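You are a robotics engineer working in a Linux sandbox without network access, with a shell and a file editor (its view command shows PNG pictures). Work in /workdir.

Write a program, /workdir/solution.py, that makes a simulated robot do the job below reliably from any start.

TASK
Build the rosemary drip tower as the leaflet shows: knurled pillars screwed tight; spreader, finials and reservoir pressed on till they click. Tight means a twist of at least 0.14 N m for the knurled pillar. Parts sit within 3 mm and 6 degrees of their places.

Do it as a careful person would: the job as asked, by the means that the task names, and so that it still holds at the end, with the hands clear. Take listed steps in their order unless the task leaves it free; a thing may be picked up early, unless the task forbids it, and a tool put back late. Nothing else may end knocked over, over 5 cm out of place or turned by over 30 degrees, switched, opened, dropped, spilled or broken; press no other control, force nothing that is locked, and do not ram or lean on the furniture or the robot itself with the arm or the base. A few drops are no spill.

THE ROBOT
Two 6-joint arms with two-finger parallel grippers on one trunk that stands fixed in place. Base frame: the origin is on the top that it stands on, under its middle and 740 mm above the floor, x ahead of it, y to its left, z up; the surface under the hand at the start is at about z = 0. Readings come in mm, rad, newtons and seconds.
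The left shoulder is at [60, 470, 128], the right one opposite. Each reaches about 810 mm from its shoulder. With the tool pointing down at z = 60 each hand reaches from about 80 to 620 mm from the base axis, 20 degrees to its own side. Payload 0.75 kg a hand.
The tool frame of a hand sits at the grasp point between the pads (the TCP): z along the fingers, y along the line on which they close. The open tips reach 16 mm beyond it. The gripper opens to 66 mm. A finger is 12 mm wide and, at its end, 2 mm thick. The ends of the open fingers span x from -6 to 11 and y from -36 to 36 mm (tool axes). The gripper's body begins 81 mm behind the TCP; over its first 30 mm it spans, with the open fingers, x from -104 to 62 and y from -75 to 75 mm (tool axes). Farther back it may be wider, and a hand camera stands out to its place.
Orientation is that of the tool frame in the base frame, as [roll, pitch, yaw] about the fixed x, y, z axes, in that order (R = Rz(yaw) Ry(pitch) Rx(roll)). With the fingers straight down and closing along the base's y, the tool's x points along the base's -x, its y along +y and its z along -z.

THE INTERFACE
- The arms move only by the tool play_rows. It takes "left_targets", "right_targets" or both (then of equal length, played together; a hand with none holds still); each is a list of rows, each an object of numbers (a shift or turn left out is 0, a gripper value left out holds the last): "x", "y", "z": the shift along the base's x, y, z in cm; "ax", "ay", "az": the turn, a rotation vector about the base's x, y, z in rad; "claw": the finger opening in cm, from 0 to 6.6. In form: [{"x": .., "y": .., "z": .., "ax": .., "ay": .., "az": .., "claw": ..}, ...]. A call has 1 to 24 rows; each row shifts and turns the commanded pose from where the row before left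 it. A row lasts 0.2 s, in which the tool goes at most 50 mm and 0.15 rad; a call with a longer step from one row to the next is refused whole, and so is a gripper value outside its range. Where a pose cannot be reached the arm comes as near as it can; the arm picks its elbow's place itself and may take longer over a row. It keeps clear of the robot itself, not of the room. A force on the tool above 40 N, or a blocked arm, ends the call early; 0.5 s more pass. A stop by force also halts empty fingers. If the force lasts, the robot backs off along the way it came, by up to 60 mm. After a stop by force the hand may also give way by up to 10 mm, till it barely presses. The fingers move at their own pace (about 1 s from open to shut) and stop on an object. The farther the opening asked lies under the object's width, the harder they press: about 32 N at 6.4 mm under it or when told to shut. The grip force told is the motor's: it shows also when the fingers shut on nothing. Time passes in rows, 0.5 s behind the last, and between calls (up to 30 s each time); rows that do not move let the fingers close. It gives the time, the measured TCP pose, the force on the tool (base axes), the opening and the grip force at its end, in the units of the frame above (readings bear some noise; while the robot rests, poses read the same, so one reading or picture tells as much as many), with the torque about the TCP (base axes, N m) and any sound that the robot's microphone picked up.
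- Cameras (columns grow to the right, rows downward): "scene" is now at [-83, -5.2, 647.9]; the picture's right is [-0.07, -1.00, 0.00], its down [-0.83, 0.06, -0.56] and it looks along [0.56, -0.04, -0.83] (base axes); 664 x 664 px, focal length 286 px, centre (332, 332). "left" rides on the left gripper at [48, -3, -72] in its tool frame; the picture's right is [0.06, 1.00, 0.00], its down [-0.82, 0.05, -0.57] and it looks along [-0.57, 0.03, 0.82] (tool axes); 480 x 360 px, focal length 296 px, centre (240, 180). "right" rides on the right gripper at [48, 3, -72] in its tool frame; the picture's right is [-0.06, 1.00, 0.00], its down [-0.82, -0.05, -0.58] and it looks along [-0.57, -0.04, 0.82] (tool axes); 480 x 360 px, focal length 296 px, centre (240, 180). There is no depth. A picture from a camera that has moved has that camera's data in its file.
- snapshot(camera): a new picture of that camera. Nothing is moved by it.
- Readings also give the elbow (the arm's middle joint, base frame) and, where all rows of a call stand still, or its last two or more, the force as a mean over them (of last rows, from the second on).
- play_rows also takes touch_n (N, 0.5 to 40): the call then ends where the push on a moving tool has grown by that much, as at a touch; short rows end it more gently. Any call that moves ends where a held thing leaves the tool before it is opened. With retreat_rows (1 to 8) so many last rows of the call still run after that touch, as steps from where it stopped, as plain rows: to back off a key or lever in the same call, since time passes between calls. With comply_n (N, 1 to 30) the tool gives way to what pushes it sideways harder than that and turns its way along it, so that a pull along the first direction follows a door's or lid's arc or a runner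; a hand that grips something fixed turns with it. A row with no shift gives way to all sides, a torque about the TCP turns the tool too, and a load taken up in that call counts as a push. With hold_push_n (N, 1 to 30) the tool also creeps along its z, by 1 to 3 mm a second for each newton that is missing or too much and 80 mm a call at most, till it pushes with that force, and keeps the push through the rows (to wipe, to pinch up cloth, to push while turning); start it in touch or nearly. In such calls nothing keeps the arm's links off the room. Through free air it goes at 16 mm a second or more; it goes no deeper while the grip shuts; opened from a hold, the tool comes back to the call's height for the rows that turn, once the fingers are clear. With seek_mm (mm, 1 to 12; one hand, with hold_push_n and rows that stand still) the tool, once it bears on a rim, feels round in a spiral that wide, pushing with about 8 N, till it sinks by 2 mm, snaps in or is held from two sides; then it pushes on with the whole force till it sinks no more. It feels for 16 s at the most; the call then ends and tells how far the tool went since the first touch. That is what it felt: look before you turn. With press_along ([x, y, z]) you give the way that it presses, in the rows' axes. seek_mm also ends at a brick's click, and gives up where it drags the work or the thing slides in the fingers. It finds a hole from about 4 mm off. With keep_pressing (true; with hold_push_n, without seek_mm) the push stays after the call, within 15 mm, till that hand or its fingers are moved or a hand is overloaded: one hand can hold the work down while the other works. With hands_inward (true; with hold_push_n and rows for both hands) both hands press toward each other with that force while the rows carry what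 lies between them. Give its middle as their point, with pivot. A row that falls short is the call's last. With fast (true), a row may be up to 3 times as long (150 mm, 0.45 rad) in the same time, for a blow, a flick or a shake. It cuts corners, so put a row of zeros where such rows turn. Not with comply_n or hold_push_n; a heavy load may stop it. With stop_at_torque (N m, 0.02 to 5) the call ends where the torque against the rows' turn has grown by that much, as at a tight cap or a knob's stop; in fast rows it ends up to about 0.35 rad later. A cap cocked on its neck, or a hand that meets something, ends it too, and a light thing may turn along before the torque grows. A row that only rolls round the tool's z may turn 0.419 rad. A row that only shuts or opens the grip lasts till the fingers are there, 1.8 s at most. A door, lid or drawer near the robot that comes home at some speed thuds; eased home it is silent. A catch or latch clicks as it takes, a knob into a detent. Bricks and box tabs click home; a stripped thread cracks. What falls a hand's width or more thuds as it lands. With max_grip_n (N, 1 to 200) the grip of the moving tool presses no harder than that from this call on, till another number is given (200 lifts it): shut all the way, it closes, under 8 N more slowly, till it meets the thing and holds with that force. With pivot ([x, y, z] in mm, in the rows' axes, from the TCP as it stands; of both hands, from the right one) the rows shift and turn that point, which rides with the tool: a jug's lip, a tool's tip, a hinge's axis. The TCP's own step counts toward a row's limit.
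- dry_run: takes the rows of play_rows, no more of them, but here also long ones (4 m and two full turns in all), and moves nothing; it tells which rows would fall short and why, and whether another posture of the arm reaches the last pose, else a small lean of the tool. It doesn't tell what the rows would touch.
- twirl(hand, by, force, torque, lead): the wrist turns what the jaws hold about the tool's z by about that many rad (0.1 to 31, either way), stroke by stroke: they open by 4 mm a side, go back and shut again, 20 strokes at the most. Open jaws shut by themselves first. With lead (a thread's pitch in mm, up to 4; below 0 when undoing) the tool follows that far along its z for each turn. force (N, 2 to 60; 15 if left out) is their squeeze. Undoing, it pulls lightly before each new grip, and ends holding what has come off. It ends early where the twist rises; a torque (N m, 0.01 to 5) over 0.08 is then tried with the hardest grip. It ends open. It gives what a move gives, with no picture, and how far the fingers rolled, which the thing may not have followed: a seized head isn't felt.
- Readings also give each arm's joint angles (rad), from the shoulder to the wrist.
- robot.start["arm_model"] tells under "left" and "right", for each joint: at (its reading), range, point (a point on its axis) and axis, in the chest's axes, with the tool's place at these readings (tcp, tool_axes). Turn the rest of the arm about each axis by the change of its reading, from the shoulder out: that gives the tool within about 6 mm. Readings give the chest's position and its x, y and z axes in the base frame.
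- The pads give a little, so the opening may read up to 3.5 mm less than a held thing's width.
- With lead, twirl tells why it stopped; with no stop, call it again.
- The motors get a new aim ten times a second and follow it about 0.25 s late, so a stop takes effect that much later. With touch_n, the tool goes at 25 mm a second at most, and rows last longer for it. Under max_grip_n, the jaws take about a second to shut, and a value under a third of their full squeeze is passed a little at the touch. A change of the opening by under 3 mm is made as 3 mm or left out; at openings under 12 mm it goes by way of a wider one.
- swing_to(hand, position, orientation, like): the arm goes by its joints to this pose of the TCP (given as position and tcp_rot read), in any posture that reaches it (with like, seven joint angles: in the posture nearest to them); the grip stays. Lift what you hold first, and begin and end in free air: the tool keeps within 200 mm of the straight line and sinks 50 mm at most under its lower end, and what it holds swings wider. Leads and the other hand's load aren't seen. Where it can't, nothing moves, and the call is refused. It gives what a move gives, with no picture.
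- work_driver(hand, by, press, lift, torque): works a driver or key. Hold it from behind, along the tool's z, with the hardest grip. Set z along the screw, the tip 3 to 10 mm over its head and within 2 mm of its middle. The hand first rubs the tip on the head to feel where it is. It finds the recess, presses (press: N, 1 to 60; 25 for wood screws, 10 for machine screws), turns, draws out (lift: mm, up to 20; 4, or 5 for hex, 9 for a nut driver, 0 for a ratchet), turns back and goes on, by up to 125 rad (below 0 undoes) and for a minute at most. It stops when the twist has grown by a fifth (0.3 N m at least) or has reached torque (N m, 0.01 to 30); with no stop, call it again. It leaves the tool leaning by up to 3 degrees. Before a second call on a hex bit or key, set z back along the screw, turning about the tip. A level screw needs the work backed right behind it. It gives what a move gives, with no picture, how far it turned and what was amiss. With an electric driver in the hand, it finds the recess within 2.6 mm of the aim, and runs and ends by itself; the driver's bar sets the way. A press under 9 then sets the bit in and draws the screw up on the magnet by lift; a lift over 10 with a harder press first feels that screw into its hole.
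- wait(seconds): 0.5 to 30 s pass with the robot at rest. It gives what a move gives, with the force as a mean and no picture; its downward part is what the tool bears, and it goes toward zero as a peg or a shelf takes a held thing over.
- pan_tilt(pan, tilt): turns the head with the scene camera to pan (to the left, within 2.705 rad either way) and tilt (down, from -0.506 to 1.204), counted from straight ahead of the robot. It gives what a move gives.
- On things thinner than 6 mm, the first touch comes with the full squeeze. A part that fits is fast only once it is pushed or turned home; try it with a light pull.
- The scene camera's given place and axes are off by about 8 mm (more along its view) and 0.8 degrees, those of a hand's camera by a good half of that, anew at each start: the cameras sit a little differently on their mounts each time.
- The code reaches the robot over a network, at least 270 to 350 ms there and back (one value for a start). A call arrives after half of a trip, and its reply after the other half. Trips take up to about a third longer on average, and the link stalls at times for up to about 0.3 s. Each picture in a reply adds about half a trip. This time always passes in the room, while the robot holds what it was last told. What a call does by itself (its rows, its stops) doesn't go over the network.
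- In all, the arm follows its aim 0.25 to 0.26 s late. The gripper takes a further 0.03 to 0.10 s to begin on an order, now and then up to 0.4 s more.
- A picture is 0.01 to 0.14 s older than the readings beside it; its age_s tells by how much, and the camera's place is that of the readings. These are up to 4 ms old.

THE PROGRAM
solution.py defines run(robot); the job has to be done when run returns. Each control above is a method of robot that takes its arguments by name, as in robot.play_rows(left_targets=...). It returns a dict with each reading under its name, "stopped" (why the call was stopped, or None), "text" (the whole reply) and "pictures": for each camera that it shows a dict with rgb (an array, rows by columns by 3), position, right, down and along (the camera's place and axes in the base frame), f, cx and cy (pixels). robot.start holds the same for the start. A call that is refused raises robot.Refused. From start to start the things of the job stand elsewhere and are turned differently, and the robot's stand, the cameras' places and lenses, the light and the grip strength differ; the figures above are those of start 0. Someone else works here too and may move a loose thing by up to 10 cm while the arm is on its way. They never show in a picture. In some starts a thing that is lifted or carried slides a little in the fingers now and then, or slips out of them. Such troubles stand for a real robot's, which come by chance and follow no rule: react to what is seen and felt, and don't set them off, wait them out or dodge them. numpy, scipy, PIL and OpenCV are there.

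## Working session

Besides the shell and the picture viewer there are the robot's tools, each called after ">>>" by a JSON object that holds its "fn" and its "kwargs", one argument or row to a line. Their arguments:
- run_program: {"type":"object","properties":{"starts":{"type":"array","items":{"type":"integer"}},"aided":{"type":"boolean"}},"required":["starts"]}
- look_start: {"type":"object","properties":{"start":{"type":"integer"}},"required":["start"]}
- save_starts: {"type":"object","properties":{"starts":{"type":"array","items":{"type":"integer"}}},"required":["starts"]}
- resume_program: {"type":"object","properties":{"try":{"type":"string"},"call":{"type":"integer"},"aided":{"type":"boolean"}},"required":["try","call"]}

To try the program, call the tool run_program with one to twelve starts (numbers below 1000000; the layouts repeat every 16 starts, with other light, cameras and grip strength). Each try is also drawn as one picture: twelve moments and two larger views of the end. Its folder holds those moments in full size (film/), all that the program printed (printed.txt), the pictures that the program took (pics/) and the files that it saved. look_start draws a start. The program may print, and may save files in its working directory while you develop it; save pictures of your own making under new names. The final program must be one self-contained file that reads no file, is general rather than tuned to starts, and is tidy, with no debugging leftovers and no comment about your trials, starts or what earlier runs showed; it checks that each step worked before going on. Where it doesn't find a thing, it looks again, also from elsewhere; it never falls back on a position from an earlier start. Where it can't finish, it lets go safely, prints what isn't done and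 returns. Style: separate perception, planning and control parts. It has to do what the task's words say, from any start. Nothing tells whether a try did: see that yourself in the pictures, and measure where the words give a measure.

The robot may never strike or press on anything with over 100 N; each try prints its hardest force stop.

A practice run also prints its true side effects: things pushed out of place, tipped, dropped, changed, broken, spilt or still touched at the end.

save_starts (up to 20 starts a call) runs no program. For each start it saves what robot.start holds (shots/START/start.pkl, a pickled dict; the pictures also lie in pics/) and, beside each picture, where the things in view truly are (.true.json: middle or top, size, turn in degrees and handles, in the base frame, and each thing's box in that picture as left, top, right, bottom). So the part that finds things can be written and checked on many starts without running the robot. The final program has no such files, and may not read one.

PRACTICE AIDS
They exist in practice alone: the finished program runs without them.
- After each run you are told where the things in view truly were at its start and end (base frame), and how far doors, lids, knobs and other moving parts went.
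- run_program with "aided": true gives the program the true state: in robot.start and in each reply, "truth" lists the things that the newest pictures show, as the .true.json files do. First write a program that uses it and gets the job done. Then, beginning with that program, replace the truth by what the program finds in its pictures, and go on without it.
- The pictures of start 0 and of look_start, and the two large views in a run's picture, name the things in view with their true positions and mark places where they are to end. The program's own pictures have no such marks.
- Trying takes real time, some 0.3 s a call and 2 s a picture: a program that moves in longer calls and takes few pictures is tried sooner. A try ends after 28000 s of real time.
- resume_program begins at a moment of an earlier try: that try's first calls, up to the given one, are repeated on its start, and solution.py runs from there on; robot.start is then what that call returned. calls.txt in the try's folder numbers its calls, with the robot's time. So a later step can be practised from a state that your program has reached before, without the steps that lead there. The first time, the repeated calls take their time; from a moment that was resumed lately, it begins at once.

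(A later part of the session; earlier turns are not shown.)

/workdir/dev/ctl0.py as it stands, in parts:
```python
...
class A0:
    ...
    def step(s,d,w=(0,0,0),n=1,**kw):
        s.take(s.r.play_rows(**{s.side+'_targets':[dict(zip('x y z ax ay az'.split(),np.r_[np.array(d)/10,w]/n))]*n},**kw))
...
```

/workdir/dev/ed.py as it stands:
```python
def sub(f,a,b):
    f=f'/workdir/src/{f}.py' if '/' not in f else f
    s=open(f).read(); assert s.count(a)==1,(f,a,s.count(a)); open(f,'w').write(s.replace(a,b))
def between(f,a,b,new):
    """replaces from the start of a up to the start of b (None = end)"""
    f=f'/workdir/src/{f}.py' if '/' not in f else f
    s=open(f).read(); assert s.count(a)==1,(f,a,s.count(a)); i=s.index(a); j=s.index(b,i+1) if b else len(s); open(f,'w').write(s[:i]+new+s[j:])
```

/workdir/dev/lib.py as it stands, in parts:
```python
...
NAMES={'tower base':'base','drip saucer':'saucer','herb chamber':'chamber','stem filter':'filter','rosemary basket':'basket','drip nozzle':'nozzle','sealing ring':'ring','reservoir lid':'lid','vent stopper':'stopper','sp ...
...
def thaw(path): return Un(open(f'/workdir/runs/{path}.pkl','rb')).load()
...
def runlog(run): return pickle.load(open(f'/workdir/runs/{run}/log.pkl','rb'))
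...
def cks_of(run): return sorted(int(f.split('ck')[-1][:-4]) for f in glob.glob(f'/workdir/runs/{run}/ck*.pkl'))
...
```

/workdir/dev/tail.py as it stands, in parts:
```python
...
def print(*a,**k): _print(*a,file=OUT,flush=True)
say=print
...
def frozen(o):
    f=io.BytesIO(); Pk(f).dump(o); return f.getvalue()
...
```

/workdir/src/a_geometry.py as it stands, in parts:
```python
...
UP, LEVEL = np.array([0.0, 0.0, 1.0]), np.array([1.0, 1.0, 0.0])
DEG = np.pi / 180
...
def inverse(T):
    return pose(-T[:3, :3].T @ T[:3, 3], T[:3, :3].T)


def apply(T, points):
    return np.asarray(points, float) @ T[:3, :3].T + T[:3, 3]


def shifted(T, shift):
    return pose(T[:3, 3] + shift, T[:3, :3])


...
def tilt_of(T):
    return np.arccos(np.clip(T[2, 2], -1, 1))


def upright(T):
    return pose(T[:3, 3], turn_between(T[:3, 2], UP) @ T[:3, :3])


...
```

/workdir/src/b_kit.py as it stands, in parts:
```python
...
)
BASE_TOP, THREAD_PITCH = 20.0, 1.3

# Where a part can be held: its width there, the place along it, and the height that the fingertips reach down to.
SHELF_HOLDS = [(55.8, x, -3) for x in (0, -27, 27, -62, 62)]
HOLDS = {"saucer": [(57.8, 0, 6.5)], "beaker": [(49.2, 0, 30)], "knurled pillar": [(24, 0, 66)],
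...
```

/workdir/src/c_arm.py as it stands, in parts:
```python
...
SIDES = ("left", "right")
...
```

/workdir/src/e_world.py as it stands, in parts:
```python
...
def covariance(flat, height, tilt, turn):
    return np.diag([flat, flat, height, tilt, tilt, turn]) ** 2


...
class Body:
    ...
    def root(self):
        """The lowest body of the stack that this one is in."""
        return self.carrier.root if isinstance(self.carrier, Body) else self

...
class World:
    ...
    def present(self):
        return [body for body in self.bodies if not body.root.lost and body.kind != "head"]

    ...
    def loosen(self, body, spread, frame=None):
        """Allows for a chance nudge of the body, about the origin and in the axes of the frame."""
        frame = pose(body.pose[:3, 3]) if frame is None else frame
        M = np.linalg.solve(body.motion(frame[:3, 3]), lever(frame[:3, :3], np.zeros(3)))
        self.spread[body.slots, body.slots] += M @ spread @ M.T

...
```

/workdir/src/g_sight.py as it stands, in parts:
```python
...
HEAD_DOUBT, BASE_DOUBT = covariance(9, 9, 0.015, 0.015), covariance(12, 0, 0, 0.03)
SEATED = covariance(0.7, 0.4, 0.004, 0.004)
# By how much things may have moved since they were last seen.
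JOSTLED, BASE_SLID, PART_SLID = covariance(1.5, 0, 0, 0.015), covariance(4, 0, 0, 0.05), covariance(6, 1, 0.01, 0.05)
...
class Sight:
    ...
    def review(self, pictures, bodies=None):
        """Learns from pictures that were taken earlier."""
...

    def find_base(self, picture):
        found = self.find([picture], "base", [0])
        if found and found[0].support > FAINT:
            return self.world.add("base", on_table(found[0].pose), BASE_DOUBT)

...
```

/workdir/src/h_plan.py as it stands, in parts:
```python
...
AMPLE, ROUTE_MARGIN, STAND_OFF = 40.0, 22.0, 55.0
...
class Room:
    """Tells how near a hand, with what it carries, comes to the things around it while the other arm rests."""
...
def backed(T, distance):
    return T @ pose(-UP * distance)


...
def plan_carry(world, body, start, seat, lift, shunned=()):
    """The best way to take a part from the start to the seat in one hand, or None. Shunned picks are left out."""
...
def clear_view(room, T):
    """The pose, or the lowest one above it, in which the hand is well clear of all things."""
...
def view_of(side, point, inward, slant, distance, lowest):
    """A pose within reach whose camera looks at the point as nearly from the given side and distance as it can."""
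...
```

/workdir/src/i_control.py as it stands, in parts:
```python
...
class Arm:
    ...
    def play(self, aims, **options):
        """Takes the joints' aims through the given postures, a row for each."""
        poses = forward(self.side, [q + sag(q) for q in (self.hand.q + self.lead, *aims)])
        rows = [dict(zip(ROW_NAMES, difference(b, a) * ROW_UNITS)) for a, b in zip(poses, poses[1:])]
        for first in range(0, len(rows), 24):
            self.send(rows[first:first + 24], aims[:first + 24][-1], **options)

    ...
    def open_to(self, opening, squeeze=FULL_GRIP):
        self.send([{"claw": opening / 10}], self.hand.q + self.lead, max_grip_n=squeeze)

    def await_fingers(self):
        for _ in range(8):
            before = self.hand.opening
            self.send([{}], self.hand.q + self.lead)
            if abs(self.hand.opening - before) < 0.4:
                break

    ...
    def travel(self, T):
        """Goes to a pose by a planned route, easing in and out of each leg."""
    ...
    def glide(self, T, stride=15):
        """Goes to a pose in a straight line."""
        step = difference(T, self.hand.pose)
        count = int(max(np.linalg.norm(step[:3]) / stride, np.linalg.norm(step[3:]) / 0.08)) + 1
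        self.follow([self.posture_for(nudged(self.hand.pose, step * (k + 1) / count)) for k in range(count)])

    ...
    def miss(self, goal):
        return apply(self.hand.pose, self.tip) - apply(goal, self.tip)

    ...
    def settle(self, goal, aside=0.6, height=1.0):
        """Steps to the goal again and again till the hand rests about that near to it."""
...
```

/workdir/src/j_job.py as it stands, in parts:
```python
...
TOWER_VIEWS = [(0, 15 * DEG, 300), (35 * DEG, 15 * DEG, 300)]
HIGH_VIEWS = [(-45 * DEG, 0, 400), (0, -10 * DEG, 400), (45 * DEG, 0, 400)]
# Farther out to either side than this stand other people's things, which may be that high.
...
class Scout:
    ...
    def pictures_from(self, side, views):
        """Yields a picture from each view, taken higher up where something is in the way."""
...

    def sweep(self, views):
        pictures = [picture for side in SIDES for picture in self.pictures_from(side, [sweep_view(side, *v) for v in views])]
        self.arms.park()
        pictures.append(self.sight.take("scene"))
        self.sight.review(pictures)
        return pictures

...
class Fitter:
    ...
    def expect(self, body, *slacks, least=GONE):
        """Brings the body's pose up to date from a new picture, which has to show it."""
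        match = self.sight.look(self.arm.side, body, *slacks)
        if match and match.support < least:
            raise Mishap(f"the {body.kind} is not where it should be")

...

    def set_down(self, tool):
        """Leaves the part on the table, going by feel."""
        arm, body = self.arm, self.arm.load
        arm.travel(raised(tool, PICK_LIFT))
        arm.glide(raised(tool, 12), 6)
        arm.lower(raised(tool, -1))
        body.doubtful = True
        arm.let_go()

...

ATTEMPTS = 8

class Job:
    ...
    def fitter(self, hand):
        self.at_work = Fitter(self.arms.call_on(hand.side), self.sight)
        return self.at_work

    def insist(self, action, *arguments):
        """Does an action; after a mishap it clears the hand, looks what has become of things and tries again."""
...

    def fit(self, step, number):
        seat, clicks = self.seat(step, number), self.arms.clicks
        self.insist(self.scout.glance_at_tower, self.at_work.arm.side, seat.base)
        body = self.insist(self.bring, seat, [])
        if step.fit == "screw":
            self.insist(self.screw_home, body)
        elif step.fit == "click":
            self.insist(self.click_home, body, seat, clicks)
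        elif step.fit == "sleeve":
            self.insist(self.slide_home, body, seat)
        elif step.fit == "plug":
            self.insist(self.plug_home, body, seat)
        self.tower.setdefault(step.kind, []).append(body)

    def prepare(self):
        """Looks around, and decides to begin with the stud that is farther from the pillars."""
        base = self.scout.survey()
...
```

```bash
cd /workdir; cat src/e_world.py; python3 - <<'E'
exec(open('/workdir/dev/lib.py').read())
LOG,_=runlog('031_start51')
print([o['truth'] for n,name,kw,o in LOG if o.get('truth')][-1][:3])
E
```

```text
# ======================================================================================
# Perception: one Kalman filter for the arms' errors and the places of all things
# ======================================================================================


def lever(R, arm):
    """Turns a nudge in the axes R into the nudge, in base axes, of a point that lies an arm's length off."""
    M = np.zeros((6, 6))
    M[:3, :3] = M[3:, 3:] = R
    M[:3, 3:] = cross(R.T, arm).T
    return M


def covariance(flat, height, tilt, turn):
    return np.diag([flat, flat, height, tilt, tilt, turn]) ** 2


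class Hand:
    """Where a hand and its camera truly are for given joint readings.

    Its errors are the joints' offsets, their play (which lasts only near one posture),
    a nudge of the arm's stand and a nudge of the flange.
    """

    PLAY = np.array([0.5, 0.5, 0.7, 1.3, 1.6, 2.5]) / 1000
    DOUBT = np.r_[0.013, 0.008, 0.01, 0.04, 0.035, 0.04, PLAY, 5, 3, 3, [0.005] * 3, [0.7] * 3, [0.006] * 3]

    def __init__(self, side, first):
        self.side, self.slots = side, slice(first, first + 24)
        self.q, self.opening, self.mount = np.zeros(6), FULLY_OPEN, np.eye(4)
        self.errors = np.zeros((4, 6))
        self.correct(np.zeros(24))

    def correct(self, step):
        self.errors += step.reshape(4, 6)
        self.bends = self.errors[0] + self.errors[1]
        self.stand = nudged(pose(SHOULDER[self.side]), self.errors[2]) @ pose(-SHOULDER[self.side])
        self.flange = nudged(np.eye(4), self.errors[3])
        self.pose = self.pose_at(self.q)

    def frames_at(self, q):
        return self.stand @ link_frames(self.side, q + self.bends)

    def pose_at(self, q):
        return self.frames_at(q)[..., -1, :, :] @ self.flange

    def readings_for(self, T):
        return joints_for(self.side, inverse(self.stand) @ T @ inverse(self.flange)) - self.bends

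    def motion(self, about):
        moves = jacobian(self.frames_at(self.q), about)
        return np.c_[moves, moves, lever(np.eye(3), about - SHOULDER[self.side]),
                     lever(self.pose[:3, :3], about - self.pose[:3, 3])]


class Body:
    """A thing whose pose is kept relative to what carries it: the table (None), another body or a hand."""

    def __init__(self, kind, local, first):
        self.kind, self.local, self.carrier = kind, local, None
        self.slots = slice(first, first + 6)
        self.lost = self.doubtful = self.inspected = self.sought = False

    @property
    def shape(self):
        return SHAPES["squeezed ring" if self.kind == "ring" and isinstance(self.carrier, Hand) else self.kind]

    @property
    def root(self):
        """The lowest body of the stack that this one is in."""
        return self.carrier.root if isinstance(self.carrier, Body) else self

    @property
    def frame(self):
        return self.carrier.pose if self.carrier else np.eye(4)

    @property
    def pose(self):
        return self.frame @ self.local

    @property
    def middle(self):
        return apply(self.pose, self.shape.middle)

    def motion(self, about):
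        return lever(self.frame[:3, :3], about - self.pose[:3, 3])

    def correct(self, step):
        self.local = nudged(self.local, step)


class World:
    def __init__(self):
        self.hands = {side: Hand(side, 24 * k) for k, side in enumerate(SIDES)}
        self.bodies = []
        self.spread = np.diag(np.tile(Hand.DOUBT, 2) ** 2)

    def add(self, kind, T, spread):
        self.bodies.append(Body(kind, T, len(self.spread)))
        self.spread = np.pad(self.spread, (0, 6))
        self.spread[-6:, -6:] = spread
        return self.bodies[-1]

    def present(self):
        return [body for body in self.bodies if not body.root.lost and body.kind != "head"]

    def all_of(self, kind):
        return [body for body in self.bodies if body.kind == kind]

    def put(self, body, T, spread, carrier=None):
        """Forgets all that was known of a body's pose, and sets it anew."""
        body.carrier = carrier
        body.lost = body.doubtful = body.inspected = body.sought = False
        body.local = inverse(body.frame) @ T
        self.spread[body.slots] = self.spread[:, body.slots] = 0
        self.loosen(body, spread)

    def motion(self, thing, about):
        """How a point that rides with a body or a hand moves with each entry of the state."""
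        M = np.zeros((6, len(self.spread)))
        while thing:
            M[:, thing.slots] = thing.motion(about)
            thing = getattr(thing, "carrier", None)
        return M

    def relative_motion(self, body, other):
        about = body.pose[:3, 3]
        return self.motion(body, about) - self.motion(other, about)

    def doubt(self, body, other=None):
        M = self.relative_motion(body, other)
        return M @ self.spread @ M.T

    def loosen(self, body, spread, frame=None):
        """Allows for a chance nudge of the body, about the origin and in the axes of the frame."""
        frame = pose(body.pose[:3, 3]) if frame is None else frame
        M = np.linalg.solve(body.motion(frame[:3, 3]), lever(frame[:3, :3], np.zeros(3)))
        self.spread[body.slots, body.slots] += M @ spread @ M.T

    def hand_over(self, body, carrier):
        T, M = body.pose, self.relative_motion(body, carrier)
        body.carrier = carrier
        body.local = inverse(body.frame) @ T
        M = lever(body.frame[:3, :3].T, np.zeros(3)) @ M
        self.spread[body.slots] = M @ self.spread
        self.spread[:, body.slots] = self.spread @ M.T

    def grasp(self, body, hand):
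        """The shutting pads centre a part between them and turn it square to them."""
        self.hand_over(body, hand)
        self.loosen(body, np.diag([0.7, 5, 0.7, 0.1, 0.03, 0.1]) ** 2, hand.pose)
        ends = [(0, 0, -30), (0, 0, 30)] + [(60, 0, 0)] * (not body.shape.round)
        self.confine(body, hand, apply(body.pose, body.shape.middle + ends), hand.pose[:3, 1], hand.pose[:3, 3], 0.5)

    def confine(self, body, other, points, normal, origin, doubt):
        """Takes in that some points of a body lie in a plane that rides with the other thing."""
        M = np.array([normal @ (self.motion(body, point) - self.motion(other, point))[:3] for point in points])
        self.learn(M, np.eye(len(M)) / doubt ** 2, (origin - points) @ normal / doubt ** 2)

    def surfaces(self, kind, point):
        """The heights of the flat tops at that point on which a loose part could lie."""
        slabs = [(body.shape.solids[0], body.pose) for body in self.present()
                 if body.kind in ("board", "rack", "base", "dark shelf", "pale shelf") and body.kind != kind]
        tops = [T[2, 3] + slab.high[2] for slab, T in slabs
                if slab.distance(apply(inverse(T), point) * LEVEL + UP * 4) < 0]
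        return np.array(tops or [0.0])

    def floors(self, kind, point):
        """The heights at which a loose part may stand at that point, in a holder or not."""
        return np.r_[HOLDER_HEIGHTS.get(kind, np.inf), self.surfaces(kind, point)]

    def move_hand(self, hand, q):
        kept = np.exp(-np.linalg.norm(q - hand.q) / 0.6)
        play = np.arange(6, 12) + hand.slots.start
        hand.q = q
        hand.errors[1] *= kept
        hand.correct(np.zeros(24))
        self.spread[play] *= kept
        self.spread[:, play] *= kept
        self.spread[play, play] += (1 - kept ** 2) * Hand.PLAY ** 2

    def learn(self, M, information, pull):
        """Takes in the evidence that information @ M @ (change of state) = pull."""
        gain = self.spread @ M.T @ np.linalg.inv(np.eye(len(M)) + information @ M @ self.spread @ M.T)
        step = gain @ pull
        self.spread -= gain @ information @ M @ self.spread
        self.spread = (self.spread + self.spread.T) / 2
        for thing in [*self.hands.values(), *self.bodies]:
            thing.correct(step[thing.slots])

    def learn_match(self, body, hand, match):
        """No match counts for more than the shapes' own accuracy allows."""
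        M = lever(np.eye(3), body.pose[:3, 3] - body.middle)
        share = 0.3 / body.shape.reach
        farther = np.r_[body.middle - (hand.pose @ hand.mount)[:3, 3], 0, 0, 0] * share
        misfit = covariance(0.2, 0.2, share, share) + np.outer(farther, farther)
        damping = np.linalg.inv(np.eye(6) + match.information @ M @ misfit @ M.T)
        pull = match.pull + match.information @ difference(match.pose, body.pose)
        self.learn(self.relative_motion(body, hand), damping @ match.information, damping @ pull)

    def screens(self, picture, middle, reach, but=None):
        """The shapes and poses of the bodies that may hide a part of a ball from the camera."""
        sight, found = middle - picture.eye, []
        for body in self.present():
            offset = body.middle - picture.eye
            share = np.clip(offset @ sight / (sight @ sight), 0, 1)
            if body is not but and np.linalg.norm(offset - share * sight) < body.shape.reach + share * reach:
                found.append((body.shape, body.pose))
        return found


[{'name': 'tower base', 'centre': [224.0, -37.0, 17.0], 'size': [190.0, 110.0, 33.0], 'yaw': -89.0, 'tilt': 0, 'foot_top_z': [0.0, 33.0]}, {'name': 'drip saucer', 'centre': [224.0, -36.0, 27.0], 'size': [58.0, 58.0, 14.0], 'yaw': 114.0, 'tilt': 0, 'foot_top_z': [20.0, 34.0]}, {'name': 'beaker', 'centre': [224.0, -35.0, 51.0], 'size': [49.0, 49.0, 52.0], 'yaw': 70.0, 'tilt': 0, 'foot_top_z': [25.0, 77.0]}]
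```

```bash
cd /workdir && sed -n 95,227p src/d_picture.py; sed -n 60,125p src/f_find.py
```

```text
        outward = ((picture.project(self.points + rows[:, 6:] / 100) - self.pixels) * self.normals).sum(1)
        self.normals[outward < 0] *= -1
        self.crease = ~rows[:, 6:].any(1)

    def __len__(self):
        return len(self.points)

    @classmethod
    def of(cls, picture, shape, T, screens=()):
        """The screens are pairs of shape and pose that may stand in front."""
        eye = apply(inverse(T), picture.eye)
        spacing = max(2.5 * np.linalg.norm(eye - shape.middle) / picture.focal, shape.reach / 30)
        groups = [solid.edges(eye, spacing) for solid in shape.solids]
        paints = np.repeat([solid.paint for solid in shape.solids], [len(group) for group in groups])
        rows = np.vstack(groups)
        kept = np.flatnonzero(~shape.hides(rows[:, :3], eye, -0.25))
        whole = max(len(kept), 1)
        rows = (rows.reshape(-1, 3) @ T[:3, :3].T).reshape(-1, 9)
        rows[:, :3] += T[:3, 3]
        kept = kept[picture.shows(picture.project(rows[kept, :3]))]
        for screen, place in screens:
            back = inverse(place)
            kept = kept[~screen.hides(apply(back, rows[kept, :3]), apply(back, picture.eye), -0.3)]
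        return cls(picture, rows[kept], paints[kept], len(kept) / whole)

    def nearby_edges(self, reach):
        """The offsets of the three likeliest edges along each normal, and how well each suits the paint."""
        offsets = np.arange(-round(reach) - 3.5, round(reach) + 4, 0.5)
        across = self.pixels[:, None] + offsets[:, None] * self.normals[:, None]
        along = self.normals[:, None, ::-1] * [1, -1]
        colours = sum(self.picture.sample(across + k * along) for k in (-1, 0, 1)) / 3
        like = np.zeros(colours.shape[:2])
        for paint in set(self.paints):
            like[self.paints == paint] = likeness(colours[self.paints == paint], paint)
        like = ndimage.uniform_filter1d(like, 5, axis=1)
        inside, outside = np.roll(like, 4, 1), np.roll(like, -4, 1)
        suits = np.where(self.crease[:, None], np.maximum(inside, outside) / 2, np.sqrt(abs(inside)) * (1 - outside / 2))
        slope = np.linalg.norm(ndimage.gaussian_filter1d(colours, 1.2, axis=1, order=1), axis=2)
        before, after = np.roll(slope, 1, 1), np.roll(slope, -1, 1)
        peak = (slope > before) & (slope >= after) & (abs(offsets) <= reach)
        merit = peak * slope ** 2 / (slope ** 2 + 9) * (0.12 + 0.88 * suits)
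        exact = offsets + peak * (after - before) / np.maximum(2 * slope - before - after, 1e-6) / 4
        best = np.argsort(-merit * np.exp(-(offsets / reach) ** 2 / 2), 1)[:, :3]
        return np.take_along_axis(exact, best, 1), np.take_along_axis(merit, best, 1)

    def best_shift(self, spread):
        """The shift in pixels, of the given covariance, that lays the outline best on edges and paint."""
        reach = int(min(3 * np.sqrt(np.linalg.eigvalsh(spread)[-1]), 90)) + 2
        low = self.pixels.min(0).astype(int) - reach - 4
        size = self.pixels.max(0).astype(int) + reach + 6 - low
        grid = np.stack(np.meshgrid(*map(np.arange, size)), -1) + low
        colours, seen = self.picture.sample(grid), self.picture.shows(grid)
        smooth = cv2.GaussianBlur(colours, (0, 0), 1 + reach / 40)
        gx, gy = cv2.Sobel(smooth, -1, 1, 0) / 8, cv2.Sobel(smooth, -1, 0, 1) / 8
        xx, xy, yy = (gx * gx).sum(2), (gx * gy).sum(2), (gy * gy).sum(2)
        nx, ny = self.normals.T
        terms = [((xx - yy) / (xx + yy + 25), self.pixels, nx * nx - ny * ny),
                 (2 * xy / (xx + yy + 25), self.pixels, 2 * nx * ny)]
        for paint in set(self.paints):
            like = cv2.GaussianBlur(likeness(colours, paint), (0, 0), 1 + reach / 40)
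            own = 1.0 * (self.paints == paint)
            terms += [(like, self.pixels - 3 * self.normals, own), (like, self.pixels + 3 * self.normals, -0.7 * own * ~self.crease)]
        score = 0
        for image, pixels, weights in terms:
            stencil = np.zeros(size[::-1] - 2 * reach, np.float32)
            np.add.at(stencil, tuple((pixels - low - reach).round().astype(int).T[::-1]), weights / len(self))
            score = score + cv2.matchTemplate((image * seen).astype(np.float32), stencil, cv2.TM_CCORR)
        shifts = np.stack(np.meshgrid(*[np.arange(-reach, reach + 1)] * 2), -1)
        score = score - 0.012 * (shifts @ np.linalg.inv(spread + np.eye(2)) * shifts).sum(2)
        return shifts.reshape(-1, 2)[score.argmax()]


@dataclass
class Match:
    """Where a picture puts a shape. The step from there that it asks for solves: information @ step = pull."""
    pose: np.ndarray
    information: np.ndarray
    pull: np.ndarray
    support: float
    share: float
    count: int


def align(outline_at, start, spread, T, reaches):
    """Moves the pose T till its outline lies on edges, held toward the start by that one's covariance."""
    for reach in reaches:
        outline = outline_at(T)
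        if len(outline) < 10:
            return None
        offsets, merits = outline.nearby_edges(reach)
        slopes = outline.picture.slopes(outline.points, outline.normals, T[:3, 3])
        gone, step = difference(T, start), np.zeros(6)
        for width in np.geomspace(reach / 2, max(reach / 5, 0.6), 6):
            weights = merits * np.exp(-((offsets - (slopes @ step)[:, None]) / width) ** 2 / 2)
            weights /= (weights.sum(1, keepdims=True) + 0.2) * 0.3 * max(1, len(outline) / 25)
            information, pull = slopes.T * weights.sum(1) @ slopes, slopes.T @ (weights * offsets).sum(1)
            step = spread @ np.linalg.solve(np.eye(6) + information @ spread, pull + information @ gone) - gone
        T = nudged(T, step)
    hits = (merits * np.exp(-(offsets - (slopes @ step)[:, None]) ** 2 / 2)).max(1)
    support = hits.sum() / (len(outline) - outline.crease.sum() / 2)
    return Match(T, information, pull - information @ step, support, outline.share, len(outline))


def match_shape(picture, shape, start, spread, screens=()):
    """Finds a shape near the pose where it is expected with the given covariance, or gives None if it is out of sight."""
    def outline_at(T):
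        return first if T is start else Outline.of(picture, shape, T, screens)

    first = Outline.of(picture, shape, start, screens)
    if len(first) < 10:
        return None
    moves = picture.slopes(np.tile(first.points.mean(0), (2, 1)), np.eye(2), start[:3, 3])
    scatter = moves @ spread @ moves.T
    doubt = np.sqrt(np.trace(scatter))
    if doubt < 1.5:
        return align(outline_at, start, spread, start, (4, 2.5))
    step = spread @ moves.T @ np.linalg.solve(scatter + 0.1 * np.eye(2), first.best_shift(scatter))
    return align(outline_at, start, spread, nudged(start, step), [r for r in (9, 6) if r < doubt] + [4, 2.5])


def match_fingers(picture, tool, opening):
    """The tool's pose as the picture of its fingers shows it."""
    def outline_at(T):
        rows = []
        for sign, corners in zip((-1, 1), finger_points(FINGER_OUTLINE, opening)):
            for a, b, count, outward in zip(corners, corners[1:], (20, 10, 2, 16), [(0, -sign, 0)] * 2 + [(1, 0, 1)] * 2):
                rows += [np.r_[apply(T, point), T[:3, :3] @ unit(b - a), T[:3, :3] @ outward]
                         for point in np.linspace(a, b, count + 4)[2:-2]]
        return Outline(picture, np.array(rows), np.repeat("black", len(rows)))

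    return align(outline_at, tool, np.diag([3.5] * 3 + [0.005] * 3) ** 2, tool, (35, 25, 15, 8, 4, 2.5))


        total, count = total + flat[..., 0] * weight, count + flat[..., 1] * weight
    return total / count


def likely_places(world, pictures, kind, floor, backdrop=()):
    """Where blobs of the kind's paint and size lie that the backdrop lacks, the clearest first, each with its heading."""
    solid = SHAPES[kind].solids[0]
    bulk = solid.corners[solid.corners[:, 0] > 0.8 * solid.high[0], 2]
    heights = floor + bulk.min() + np.ptp(bulk) * np.array([0.15, 0.5, 0.9])
    paint = np.maximum(paint_map(world, pictures, solid.paint, heights) - paint_map(world, backdrop, solid.paint, heights), 0)
    size = min(solid.high[1] * 1.5, solid.high[0]) / MAP_CELL
    blobs = cv2.GaussianBlur(paint, (0, 0), size / 2) - cv2.GaussianBlur(paint, (0, 0), 1.5 * size)
    peaks = np.argwhere((blobs == ndimage.maximum_filter(blobs, int(2 * size) + 3)) & (blobs > 0.04))
    for cell in sorted(peaks, key=lambda cell: -blobs[tuple(cell)]):
        cell, heading = (cell, 0) if SHAPES[kind].round else best_box(paint, cell, solid.high[:2] / MAP_CELL)
        spot = pose((*(MAP_CORNER + MAP_CELL * cell), floor), rot_z(heading))
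        if not any(clashes(Sighting(kind, spot), body) for body in world.present()):
            yield spot


def best_box(paint, cell, half):
    """The middle and heading of the box, over the given cell, that the paint fills best."""
    reach = int(np.hypot(*half)) + 4
    patch = cv2.getRectSubPix(paint.astype(np.float32), (4 * reach + 1,) * 2, cell[::-1].astype(float))
    offsets = np.moveaxis(np.mgrid[-reach:reach + 1, -reach:reach + 1], 0, -1)
    fits = []
    for heading in np.arange(0, np.pi, 3 * DEG):
        beyond = (abs(offsets @ rot_z(heading)[:2, :2]) - half).max(2)
        fill = cv2.matchTemplate(patch, np.float32(np.clip(-beyond, -1, 1) * (beyond < 3)), cv2.TM_CCORR) * (beyond < 0)
        fits.append((fill.max(), cell + offsets.reshape(-1, 2)[fill.argmax()], heading))
    return max(fits, key=lambda fit: fit[0])[1:]


@functools.cache
def toppled_poses(kind):
    """The poses, with the middle above the origin, in which a round part can rest when it has toppled."""
    shape = SHAPES[kind]
    if not shape.round:
        return []
    section = np.vstack([solid.outline * [sign, 1] for solid in shape.solids for sign in (1, -1)]) - [0, shape.middle[2]]
    hull = cv2.convexHull(section.astype(np.float32))[:, 0].astype(float)
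    poses = []
    for a, b in zip(hull, np.roll(hull, -1, 0)):
        outward, upward = unit(b - a)[::-1] * [1, -1]
        lying = pose(UP * (a @ [outward, upward]), rot_y(np.arctan2(outward, -upward))) @ pose(-shape.middle)
        if outward > 0.1 and np.linalg.norm(b - a) > max(11, shape.radius / 2):
            poses += [pose(R=rot_z(heading)) @ lying for heading in np.arange(0, 360, 30) * DEG]
    return poses


def best_views(world, pictures, middle, reach, but=None):
    """The pictures that show a place best and from different sides, each with its screens."""
    probes = middle + np.r_[np.eye(3), -np.eye(3)[:2], [UP / 2]] * 0.55 * reach
    rated = []
    for picture in pictures:
        clear = picture.shows(picture.project(probes))
        if clear.mean() > 0.6:
            screens = world.screens(picture, middle, reach, but)
            for shape, T in screens:
                clear &= ~shape.hides(apply(inverse(T), probes), apply(inverse(T), picture.eye), 0)
            rated.append([clear.mean() ** 3 / np.linalg.norm(picture.eye - middle), picture, screens])
    chosen = []
    while rated and len(chosen) < 3:
        rated.sort(key=lambda view: view[0])
        rating, picture, screens = rated.pop()
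        if chosen and rating < 1 / 900:
```

```bash
cd /workdir && cat > dev/off2.py <<'E'
# off2.py RUN.. : offsets from the base axis at the start of each late step
exec(open('/workdir/dev/lib.py').read())
import re
for run in sys.argv[1:]:
    LOG,_=runlog(run); txt=open(f'/workdir/runs/{run}/out.txt').read()
    marks=[(m[0]+m[1],int(m[2])) for m in re.findall(r'== (\w+)[\w ]*? (\d) call (\d+)',txt)]+[('end',10**6)]
    T=[(n,{NAMES.get(t['name'],t['name']):np.array(t['centre'])[:2] for t in o['truth']}) for n,name,kw,o in LOG if o.get('truth')]
    out=[]
    for name,n in marks:
        if name[:4] not in('spre','plai','pale','nozz','rese','lid0','stop','end') or name[-1]=='1': continue
        last={}
        for k,t in T:
            if k<=n+8: last.update(t)
        f=lambda k:'%2d,%2d'%tuple(last[k]-last['base']) if k in last and np.hypot(*(last[k]-last['base']))<10 else ''
        ks={'spre':['basket'],'plai':['basket'],'pale':[],'nozz':['basket','pale shelf'],'rese':['nozzle'],'lid0':['nozzle'],'stop':['nozzle','lid'],'end':['basket','pale shelf','nozzle','lid','stopper']}[name[:4]]
        if ks: out.append(name[:4]+' '+' '.join(k[0]+f(k) for k in ks))
    print(run[-2:],'|'.join(out))
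E
python3 dev/off2.py $(cd runs; ls -d 026* 027*)
```

```text
28 spre b 0, 1|plai b 0, 1|nozz b 0, 1 p 0, 0|rese n 2, 0|lid0 n 2, 0|stop n 2, 1 l 2, 0|end b 0, 1 p 1, 0 n 2, 0 l 2, 0 s 3, 0
29 spre b 1, 0|plai b 2, 0|nozz b 2, 0 p 1, 0|rese n 0,-2|lid0 n 1,-2|stop n 1,-2 l 0,-2|end b 2, 0 p 0,-1 n 1,-2 l 0,-3 s 0,-3
30 spre b 2, 0|plai b 2,-1|nozz b 2,-1 p 0,-1|rese n 1, 0|lid0 n 1,-2|stop n 2,-2 l 2,-2|end b 2, 0 p 1,-1 n 1,-1 l 2,-2 s 2,-2
31 spre b-1, 1|plai b-1, 2|nozz b-1, 2 p-1, 1|rese n-2, 1|lid0 n-2, 1|stop n-2, 0 l-2, 1|end b-1, 2 p-1, 1 n-2, 0 l-3, 1 s-3, 0
32 spre b 2,-1|plai b 2,-1|nozz b 2,-1 p 1, 1|rese n 2, 0|lid0 n 2, 1|stop n 2, 0 l 2, 0|end b 2,-1 p 1, 0 n 2, 0 l 2,-1 s 2,-2
34 spre b 1, 3|plai b 1, 3|nozz b 1, 3 p 0, 0|rese n 1, 1|lid0 n 1, 2|stop n 1, 2 l 1, 3|end b 1, 3 p 1, 1 n 2, 2 l 1, 2 s 1, 3
33 spre b 1,-1|plai b 1,-1|nozz b 1,-1 p 0, 0|rese n 0, 0|lid0 n 0,-1|stop n 0,-1 l 0, 0|end b 1,-1 p 0, 0 n 0,-1 l 0,-1 s-1,-1
35 spre b 0,-2|plai b 0,-2|nozz b 0,-2 p 1,-1|rese n-1, 0|lid0 n-1,-2|stop n-1,-2 l 0,-3|end b 0,-2 p 0,-1 n-1,-2 l 0,-1 s 0,-2
36 spre b 0,-3|plai b 0,-1|nozz b 0,-1 p 0,-1|rese n 0,-2|lid0 n 0,-1|stop n 0,-2 l 0,-2|end b 0,-1 p 0,-2 n 0,-2 l 0,-3 s-1,-3
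37 spre b 1, 0|plai b 0, 0|nozz b 1, 0 p 0, 0|rese n-1, 2|lid0 n-1, 1|stop n-1, 1 l-1, 1|end b 1, 0 p 0, 0 n-1, 1 l-1, 0 s 0, 0
38 spre b 0,-1|plai b 0,-2|nozz b 0,-2 p 0,-1|rese n 0,-1|lid0 n 1,-1|stop n 1,-1 l 1,-1|end b 0,-1 p 0, 0 n 0, 1 l-1, 1 s-1, 2
39 spre b-1, 0|plai b-1,-1|nozz b-1,-1 p-1, 0|rese n 0,-1|lid0 n-1, 0|stop n-1,-1 l-2,-1|end b-1,-1 p-1,-1 n-2,-1 l-2,-1 s-3,-2
```

```bash
cd /workdir/dev && PYTHONPATH=. python3 - <<'E'
from ed import *
sub('b_kit','BASE_TOP, THREAD_PITCH = 20.0, 1.3\n','''BASE_TOP, THREAD_PITCH = 20.0, 1.3
# The joints' play adds up toward the top of each stack. These parts are then put plumb together, held by the first.
STACKS = {"spreader": ("spreader", "basket"), "stopper": ("reservoir", "lid", "stopper")}
''')
sub('j_job','HIGH_VIEWS = ','WHOLE_VIEWS = [(-45 * DEG, 20 * DEG, 320), (0, 20 * DEG, 320), (45 * DEG, 20 * DEG, 320)]\nHIGH_VIEWS = ')
sub('j_job','''    def sweep(self, views):''','''    def offsets_of(self, parts):
        """How far some parts on the tower stand off the base's axis, as seen from all round."""
        middle = (parts[0].root.middle + parts[0].middle) / 2
        pictures = [picture for side in SIDES
                    for picture in self.pictures_from(side, [view_of(side, middle, *view, 120) for view in WHOLE_VIEWS])]
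        return self.sight.offsets_of(pictures, parts)

    def sweep(self, views):''')
sub('g_sight','''    def find_base(self, picture):''','''    def offsets_of(self, pictures, parts):
        """How far some parts on the tower stand off the base's axis; each joint may have shifted within its play."""
        base = parts[0].root
        tower = [body for body in self.world.present() if body.root is base]
        for body in tower:
            if body.kind != "knurled pillar":
                self.world.loosen(body, JOSTLED if body is base else PLAY)
        self.review(pictures, tower)
        return np.array([(part.middle - base.middle) * LEVEL for part in parts])

    def find_base(self, picture):''')
sub('g_sight','SEATED = covariance(0.7, 0.4, 0.004, 0.004)','SEATED, PLAY = covariance(0.7, 0.4, 0.004, 0.004), covariance(0.8, 0, 0, 0)')
sub('j_job','''    def set_down(self, tool):''','''    def shift(self, body, carry, step):
        """Takes a fitted part's weight off its seat and moves it a step aside, within the play of the joints below."""
        arm, grip = self.arm, inverse(upright(body.pose)) @ carry.pick
        arm.travel(backed(carry.pick, STAND_OFF))
        arm.open_to(carry.grip.opening)
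        for distance in (28, 4):
            self.expect(body)
            line = upright(body.pose) @ grip
            arm.glide(backed(line, distance), 6)
        arm.settle(line)
        arm.open_to(0)
        arm.await_fingers()
        across = line[:3, 1]
        goal = shifted(self.hand.pose, step + UP - across * (across @ arm.miss(line)))
        say("  shift", step, "width", self.hand.opening, "miss", arm.miss(line), "across", across)
        arm.settle(goal, 0.4, 0.7)
        say("  shifted", arm.miss(goal))
        arm.open_to(carry.grip.opening)
        arm.glide(backed(self.hand.pose, 35), 8)

    def set_down(self, tool):''')
sub('j_job','''    def fit(self, step, number):''','''    def put_plumb(self, parts):
        """Moves the top parts of a stack till they stand near the base's axis."""
        for _ in range(4):
            offsets = self.scout.offsets_of(parts)
            say("  plumb", offsets[:, :2].ravel(), "truth", true_offsets(parts))
            if np.linalg.norm(offsets, axis=1).max() < PLUMB:
                return
            handle = parts[0]
            if carry := plan_carry(self.world, handle, upright(handle.pose), upright(handle.pose), 5):
                self.fitter(carry.hand).shift(handle, carry, -offsets.mean(0))
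        print(f"The {parts[0].kind} may stand a little off the axis.")

    def fit(self, step, number):''')
sub('j_job','''        self.tower.setdefault(step.kind, []).append(body)
''','''        self.tower.setdefault(step.kind, []).append(body)
        if step.kind in STACKS:
            self.insist(self.put_plumb, [self.tower[kind][0] for kind in STACKS[step.kind]])
''')
sub('j_job','ATTEMPTS = 8','ATTEMPTS, PLUMB = 8, 1.3')
E
cd /workdir; cat >> dev/tail.py <<'E'
def true_offsets(parts):
    last={}
    for T in [o['truth'] for n,name,kw,o in LOG if o.get('truth')][-6:]:
        for t in T: last[NAMES.get(t['name'],t['name'])]=np.array(t['centre'])[:2]
    return ' '.join(p.kind[:4]+str((last[p.kind]-last['base']).astype(int)) for p in parts if p.kind in last and 'base' in last)
_off=Sight.offsets_of
def offsets_of(s,pictures,parts):
    b=s.backdrop; s.backdrop=[]; open(f'pl{s.robot.n}.pkl','wb').write(frozen((s,[p.n for p in pictures],parts))); s.backdrop=b
    return _off(s,pictures,parts)
Sight.offsets_of=offsets_of
E
cat > /tmp/t.py <<'E'
exec(open('/workdir/dev/lib.py').read())
for run in ('031_start51','031_start47','031_start48','031_start49'):
    j=thaw(f'{run}/ck{cks_of(run)[-1]}'); W=j.world
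    for k in ('reservoir',):
        p=j.tower[k][0]; mid=(p.middle+p.root.middle)/2
        for side in SIDES:
            for v in WHOLE_VIEWS:
                try:
                    T=clear_view(Room(W,W.hands[side],66),view_of(side,mid,*v,120)); C=T@W.hands[side].mount
                    f=lambda x:(lambda c:(296*c[:2]/c[2]).round())(apply(inverse(C),x))
                    print(run,side,C[:3,3].round(),f(p.root.middle),f(p.middle+40*UP))
                except Mishap as e: print(e)
        t=time.time(); c=plan_carry(W,p,upright(p.pose),upright(p.pose),5); print(c.hand.side,c.cost,180-tilt_of(c.pick)/DEG,c.grip.opening,time.time()-t)
E
python3 /tmp/t.py
```

```text
there is no room for the camera
031_start51 left [138. 215. 315.] [-21. -66.] [-16. 178.]
031_start51 left [335. 203. 316.] [ -2. -45.] [ -9. 204.]
there is no room for the camera
031_start51 right [ 130. -280.  318.] [ 14. -68.] [ 27. 171.]
031_start51 right [ 332. -274.  318.] [  3. -66.] [ 22. 172.]
right 9.56691271351021 12.000000000001563 66.0 0.330599308013916
there is no room for the camera
031_start47 left [154. 231. 312.] [ -3. -68.] [-14. 180.]
031_start47 left [351. 231. 312.] [ -2. -78.] [-14. 170.]
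there is no room for the camera
031_start47 right [ 163. -248.  314.] [ 15. -57.] [ 20. 191.]
031_start47 right [ 354. -248.  313.] [-13. -58.] [ -1. 190.]
left 10.020341066222581 24.00000000000017 66.0 0.28158068656921387
there is no room for the camera
031_start48 left [138. 208. 314.] [  2. -71.] [-21. 171.]
031_start48 left [339. 197. 314.] [ -8. -86.] [-25. 153.]
there is no room for the camera
031_start48 right [ 131. -277.  317.] [  6. -86.] [ 16. 155.]
031_start48 right [ 327. -275.  316.] [ 10. -76.] [ 18. 166.]
right 9.538548423844329 12.000000000001705 66.0 0.29939723014831543
there is no room for the camera
031_start49 left [171. 212. 329.] [ 14. -90.] [-19. 134.]
031_start49 left [380. 235. 327.] [ -16. -105.] [-34. 120.]
there is no room for the camera
031_start49 right [ 172. -251.  313.] [ -2. -76.] [ 14. 165.]
031_start49 right [ 376. -277.  313.] [ 10. -82.] [ 21. 155.]
right 10.527723393519686 24.000000000000057 66.0 0.2856886386871338
```

```bash
cd /workdir/dev && PYTHONPATH=. python3 - <<'E'
from ed import *
sub('j_job','WHOLE_VIEWS = [(-45 * DEG, 20 * DEG, 320), (0, 20 * DEG, 320), (45 * DEG, 20 * DEG, 320)]','WHOLE_VIEWS = [(-8 * DEG, 20 * DEG, 290), (25 * DEG, 20 * DEG, 290), (58 * DEG, 20 * DEG, 290)]')
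sub('j_job','middle = (parts[0].root.middle + parts[0].middle) / 2','middle = (parts[0].root.middle + 2 * parts[0].middle) / 3')
E
cd /workdir; sed -i 's|mid=(p.middle+p.root.middle)/2|mid=(2*p.middle+p.root.middle)/3|; s|for run in (.*|for run in ("031_start51","031_start49","027_start38"):|' /tmp/t.py; python3 /tmp/t.py
```

```text
031_start51 left [115. 177. 336.] [ -22. -100.] [-16. 133.]
031_start51 left [246. 204. 337.] [-12. -76.] [-12. 158.]
031_start51 left [368. 151. 338.] [  1. -73.] [-11. 162.]
031_start51 right [ 108. -243.  340.] [ 14. -96.] [ 25. 132.]
031_start51 right [ 241. -273.  340.] [  6. -91.] [ 21. 137.]
031_start51 right [ 368. -224.  339.] [  0. -93.] [ 20. 135.]
right 9.56691271351021 12.000000000001563 66.0 0.31125330924987793
031_start49 left [152. 172. 350.] [  21. -108.] [ -9. 108.]
031_start49 left [286. 220. 349.] [   3. -132.] [-22.  87.]
031_start49 left [423. 191. 348.] [ -14. -129.] [-26.  90.]
031_start49 right [ 156. -211.  334.] [ -6. -99.] [  9. 133.]
031_start49 right [ 285. -261.  335.] [   3. -109.] [ 16. 121.]
031_start49 right [ 420. -234.  335.] [   9. -107.] [ 17. 122.]
right 10.527723393519686 24.000000000000057 66.0 0.2655062675476074
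027_start38 left [154. 194. 343.] [   5. -107.] [-21. 120.]
027_start38 left [282. 236. 343.] [  -4. -119.] [-26. 107.]
027_start38 left [412. 204. 344.] [ -12. -118.] [-27. 106.]
027_start38 right [ 150. -180.  340.] [  -2. -122.] [ -6. 110.]
027_start38 right [ 275. -225.  340.] [  11. -111.] [  7. 121.]
027_start38 right [ 402. -194.  339.] [  12. -100.] [ 11. 133.]
right 9.899415999237025 24.000000000000796 66.0 0.24308490753173828
```

```bash
cd /workdir && KEEP=0 ./mk && tail -3 solution.py
```

```text
    b=s.backdrop; s.backdrop=[]; open(f'pl{s.robot.n}.pkl','wb').write(frozen((s,[p.n for p in pictures],parts))); s.backdrop=b
    return _off(s,pictures,parts)
Sight.offsets_of=offsets_of
```

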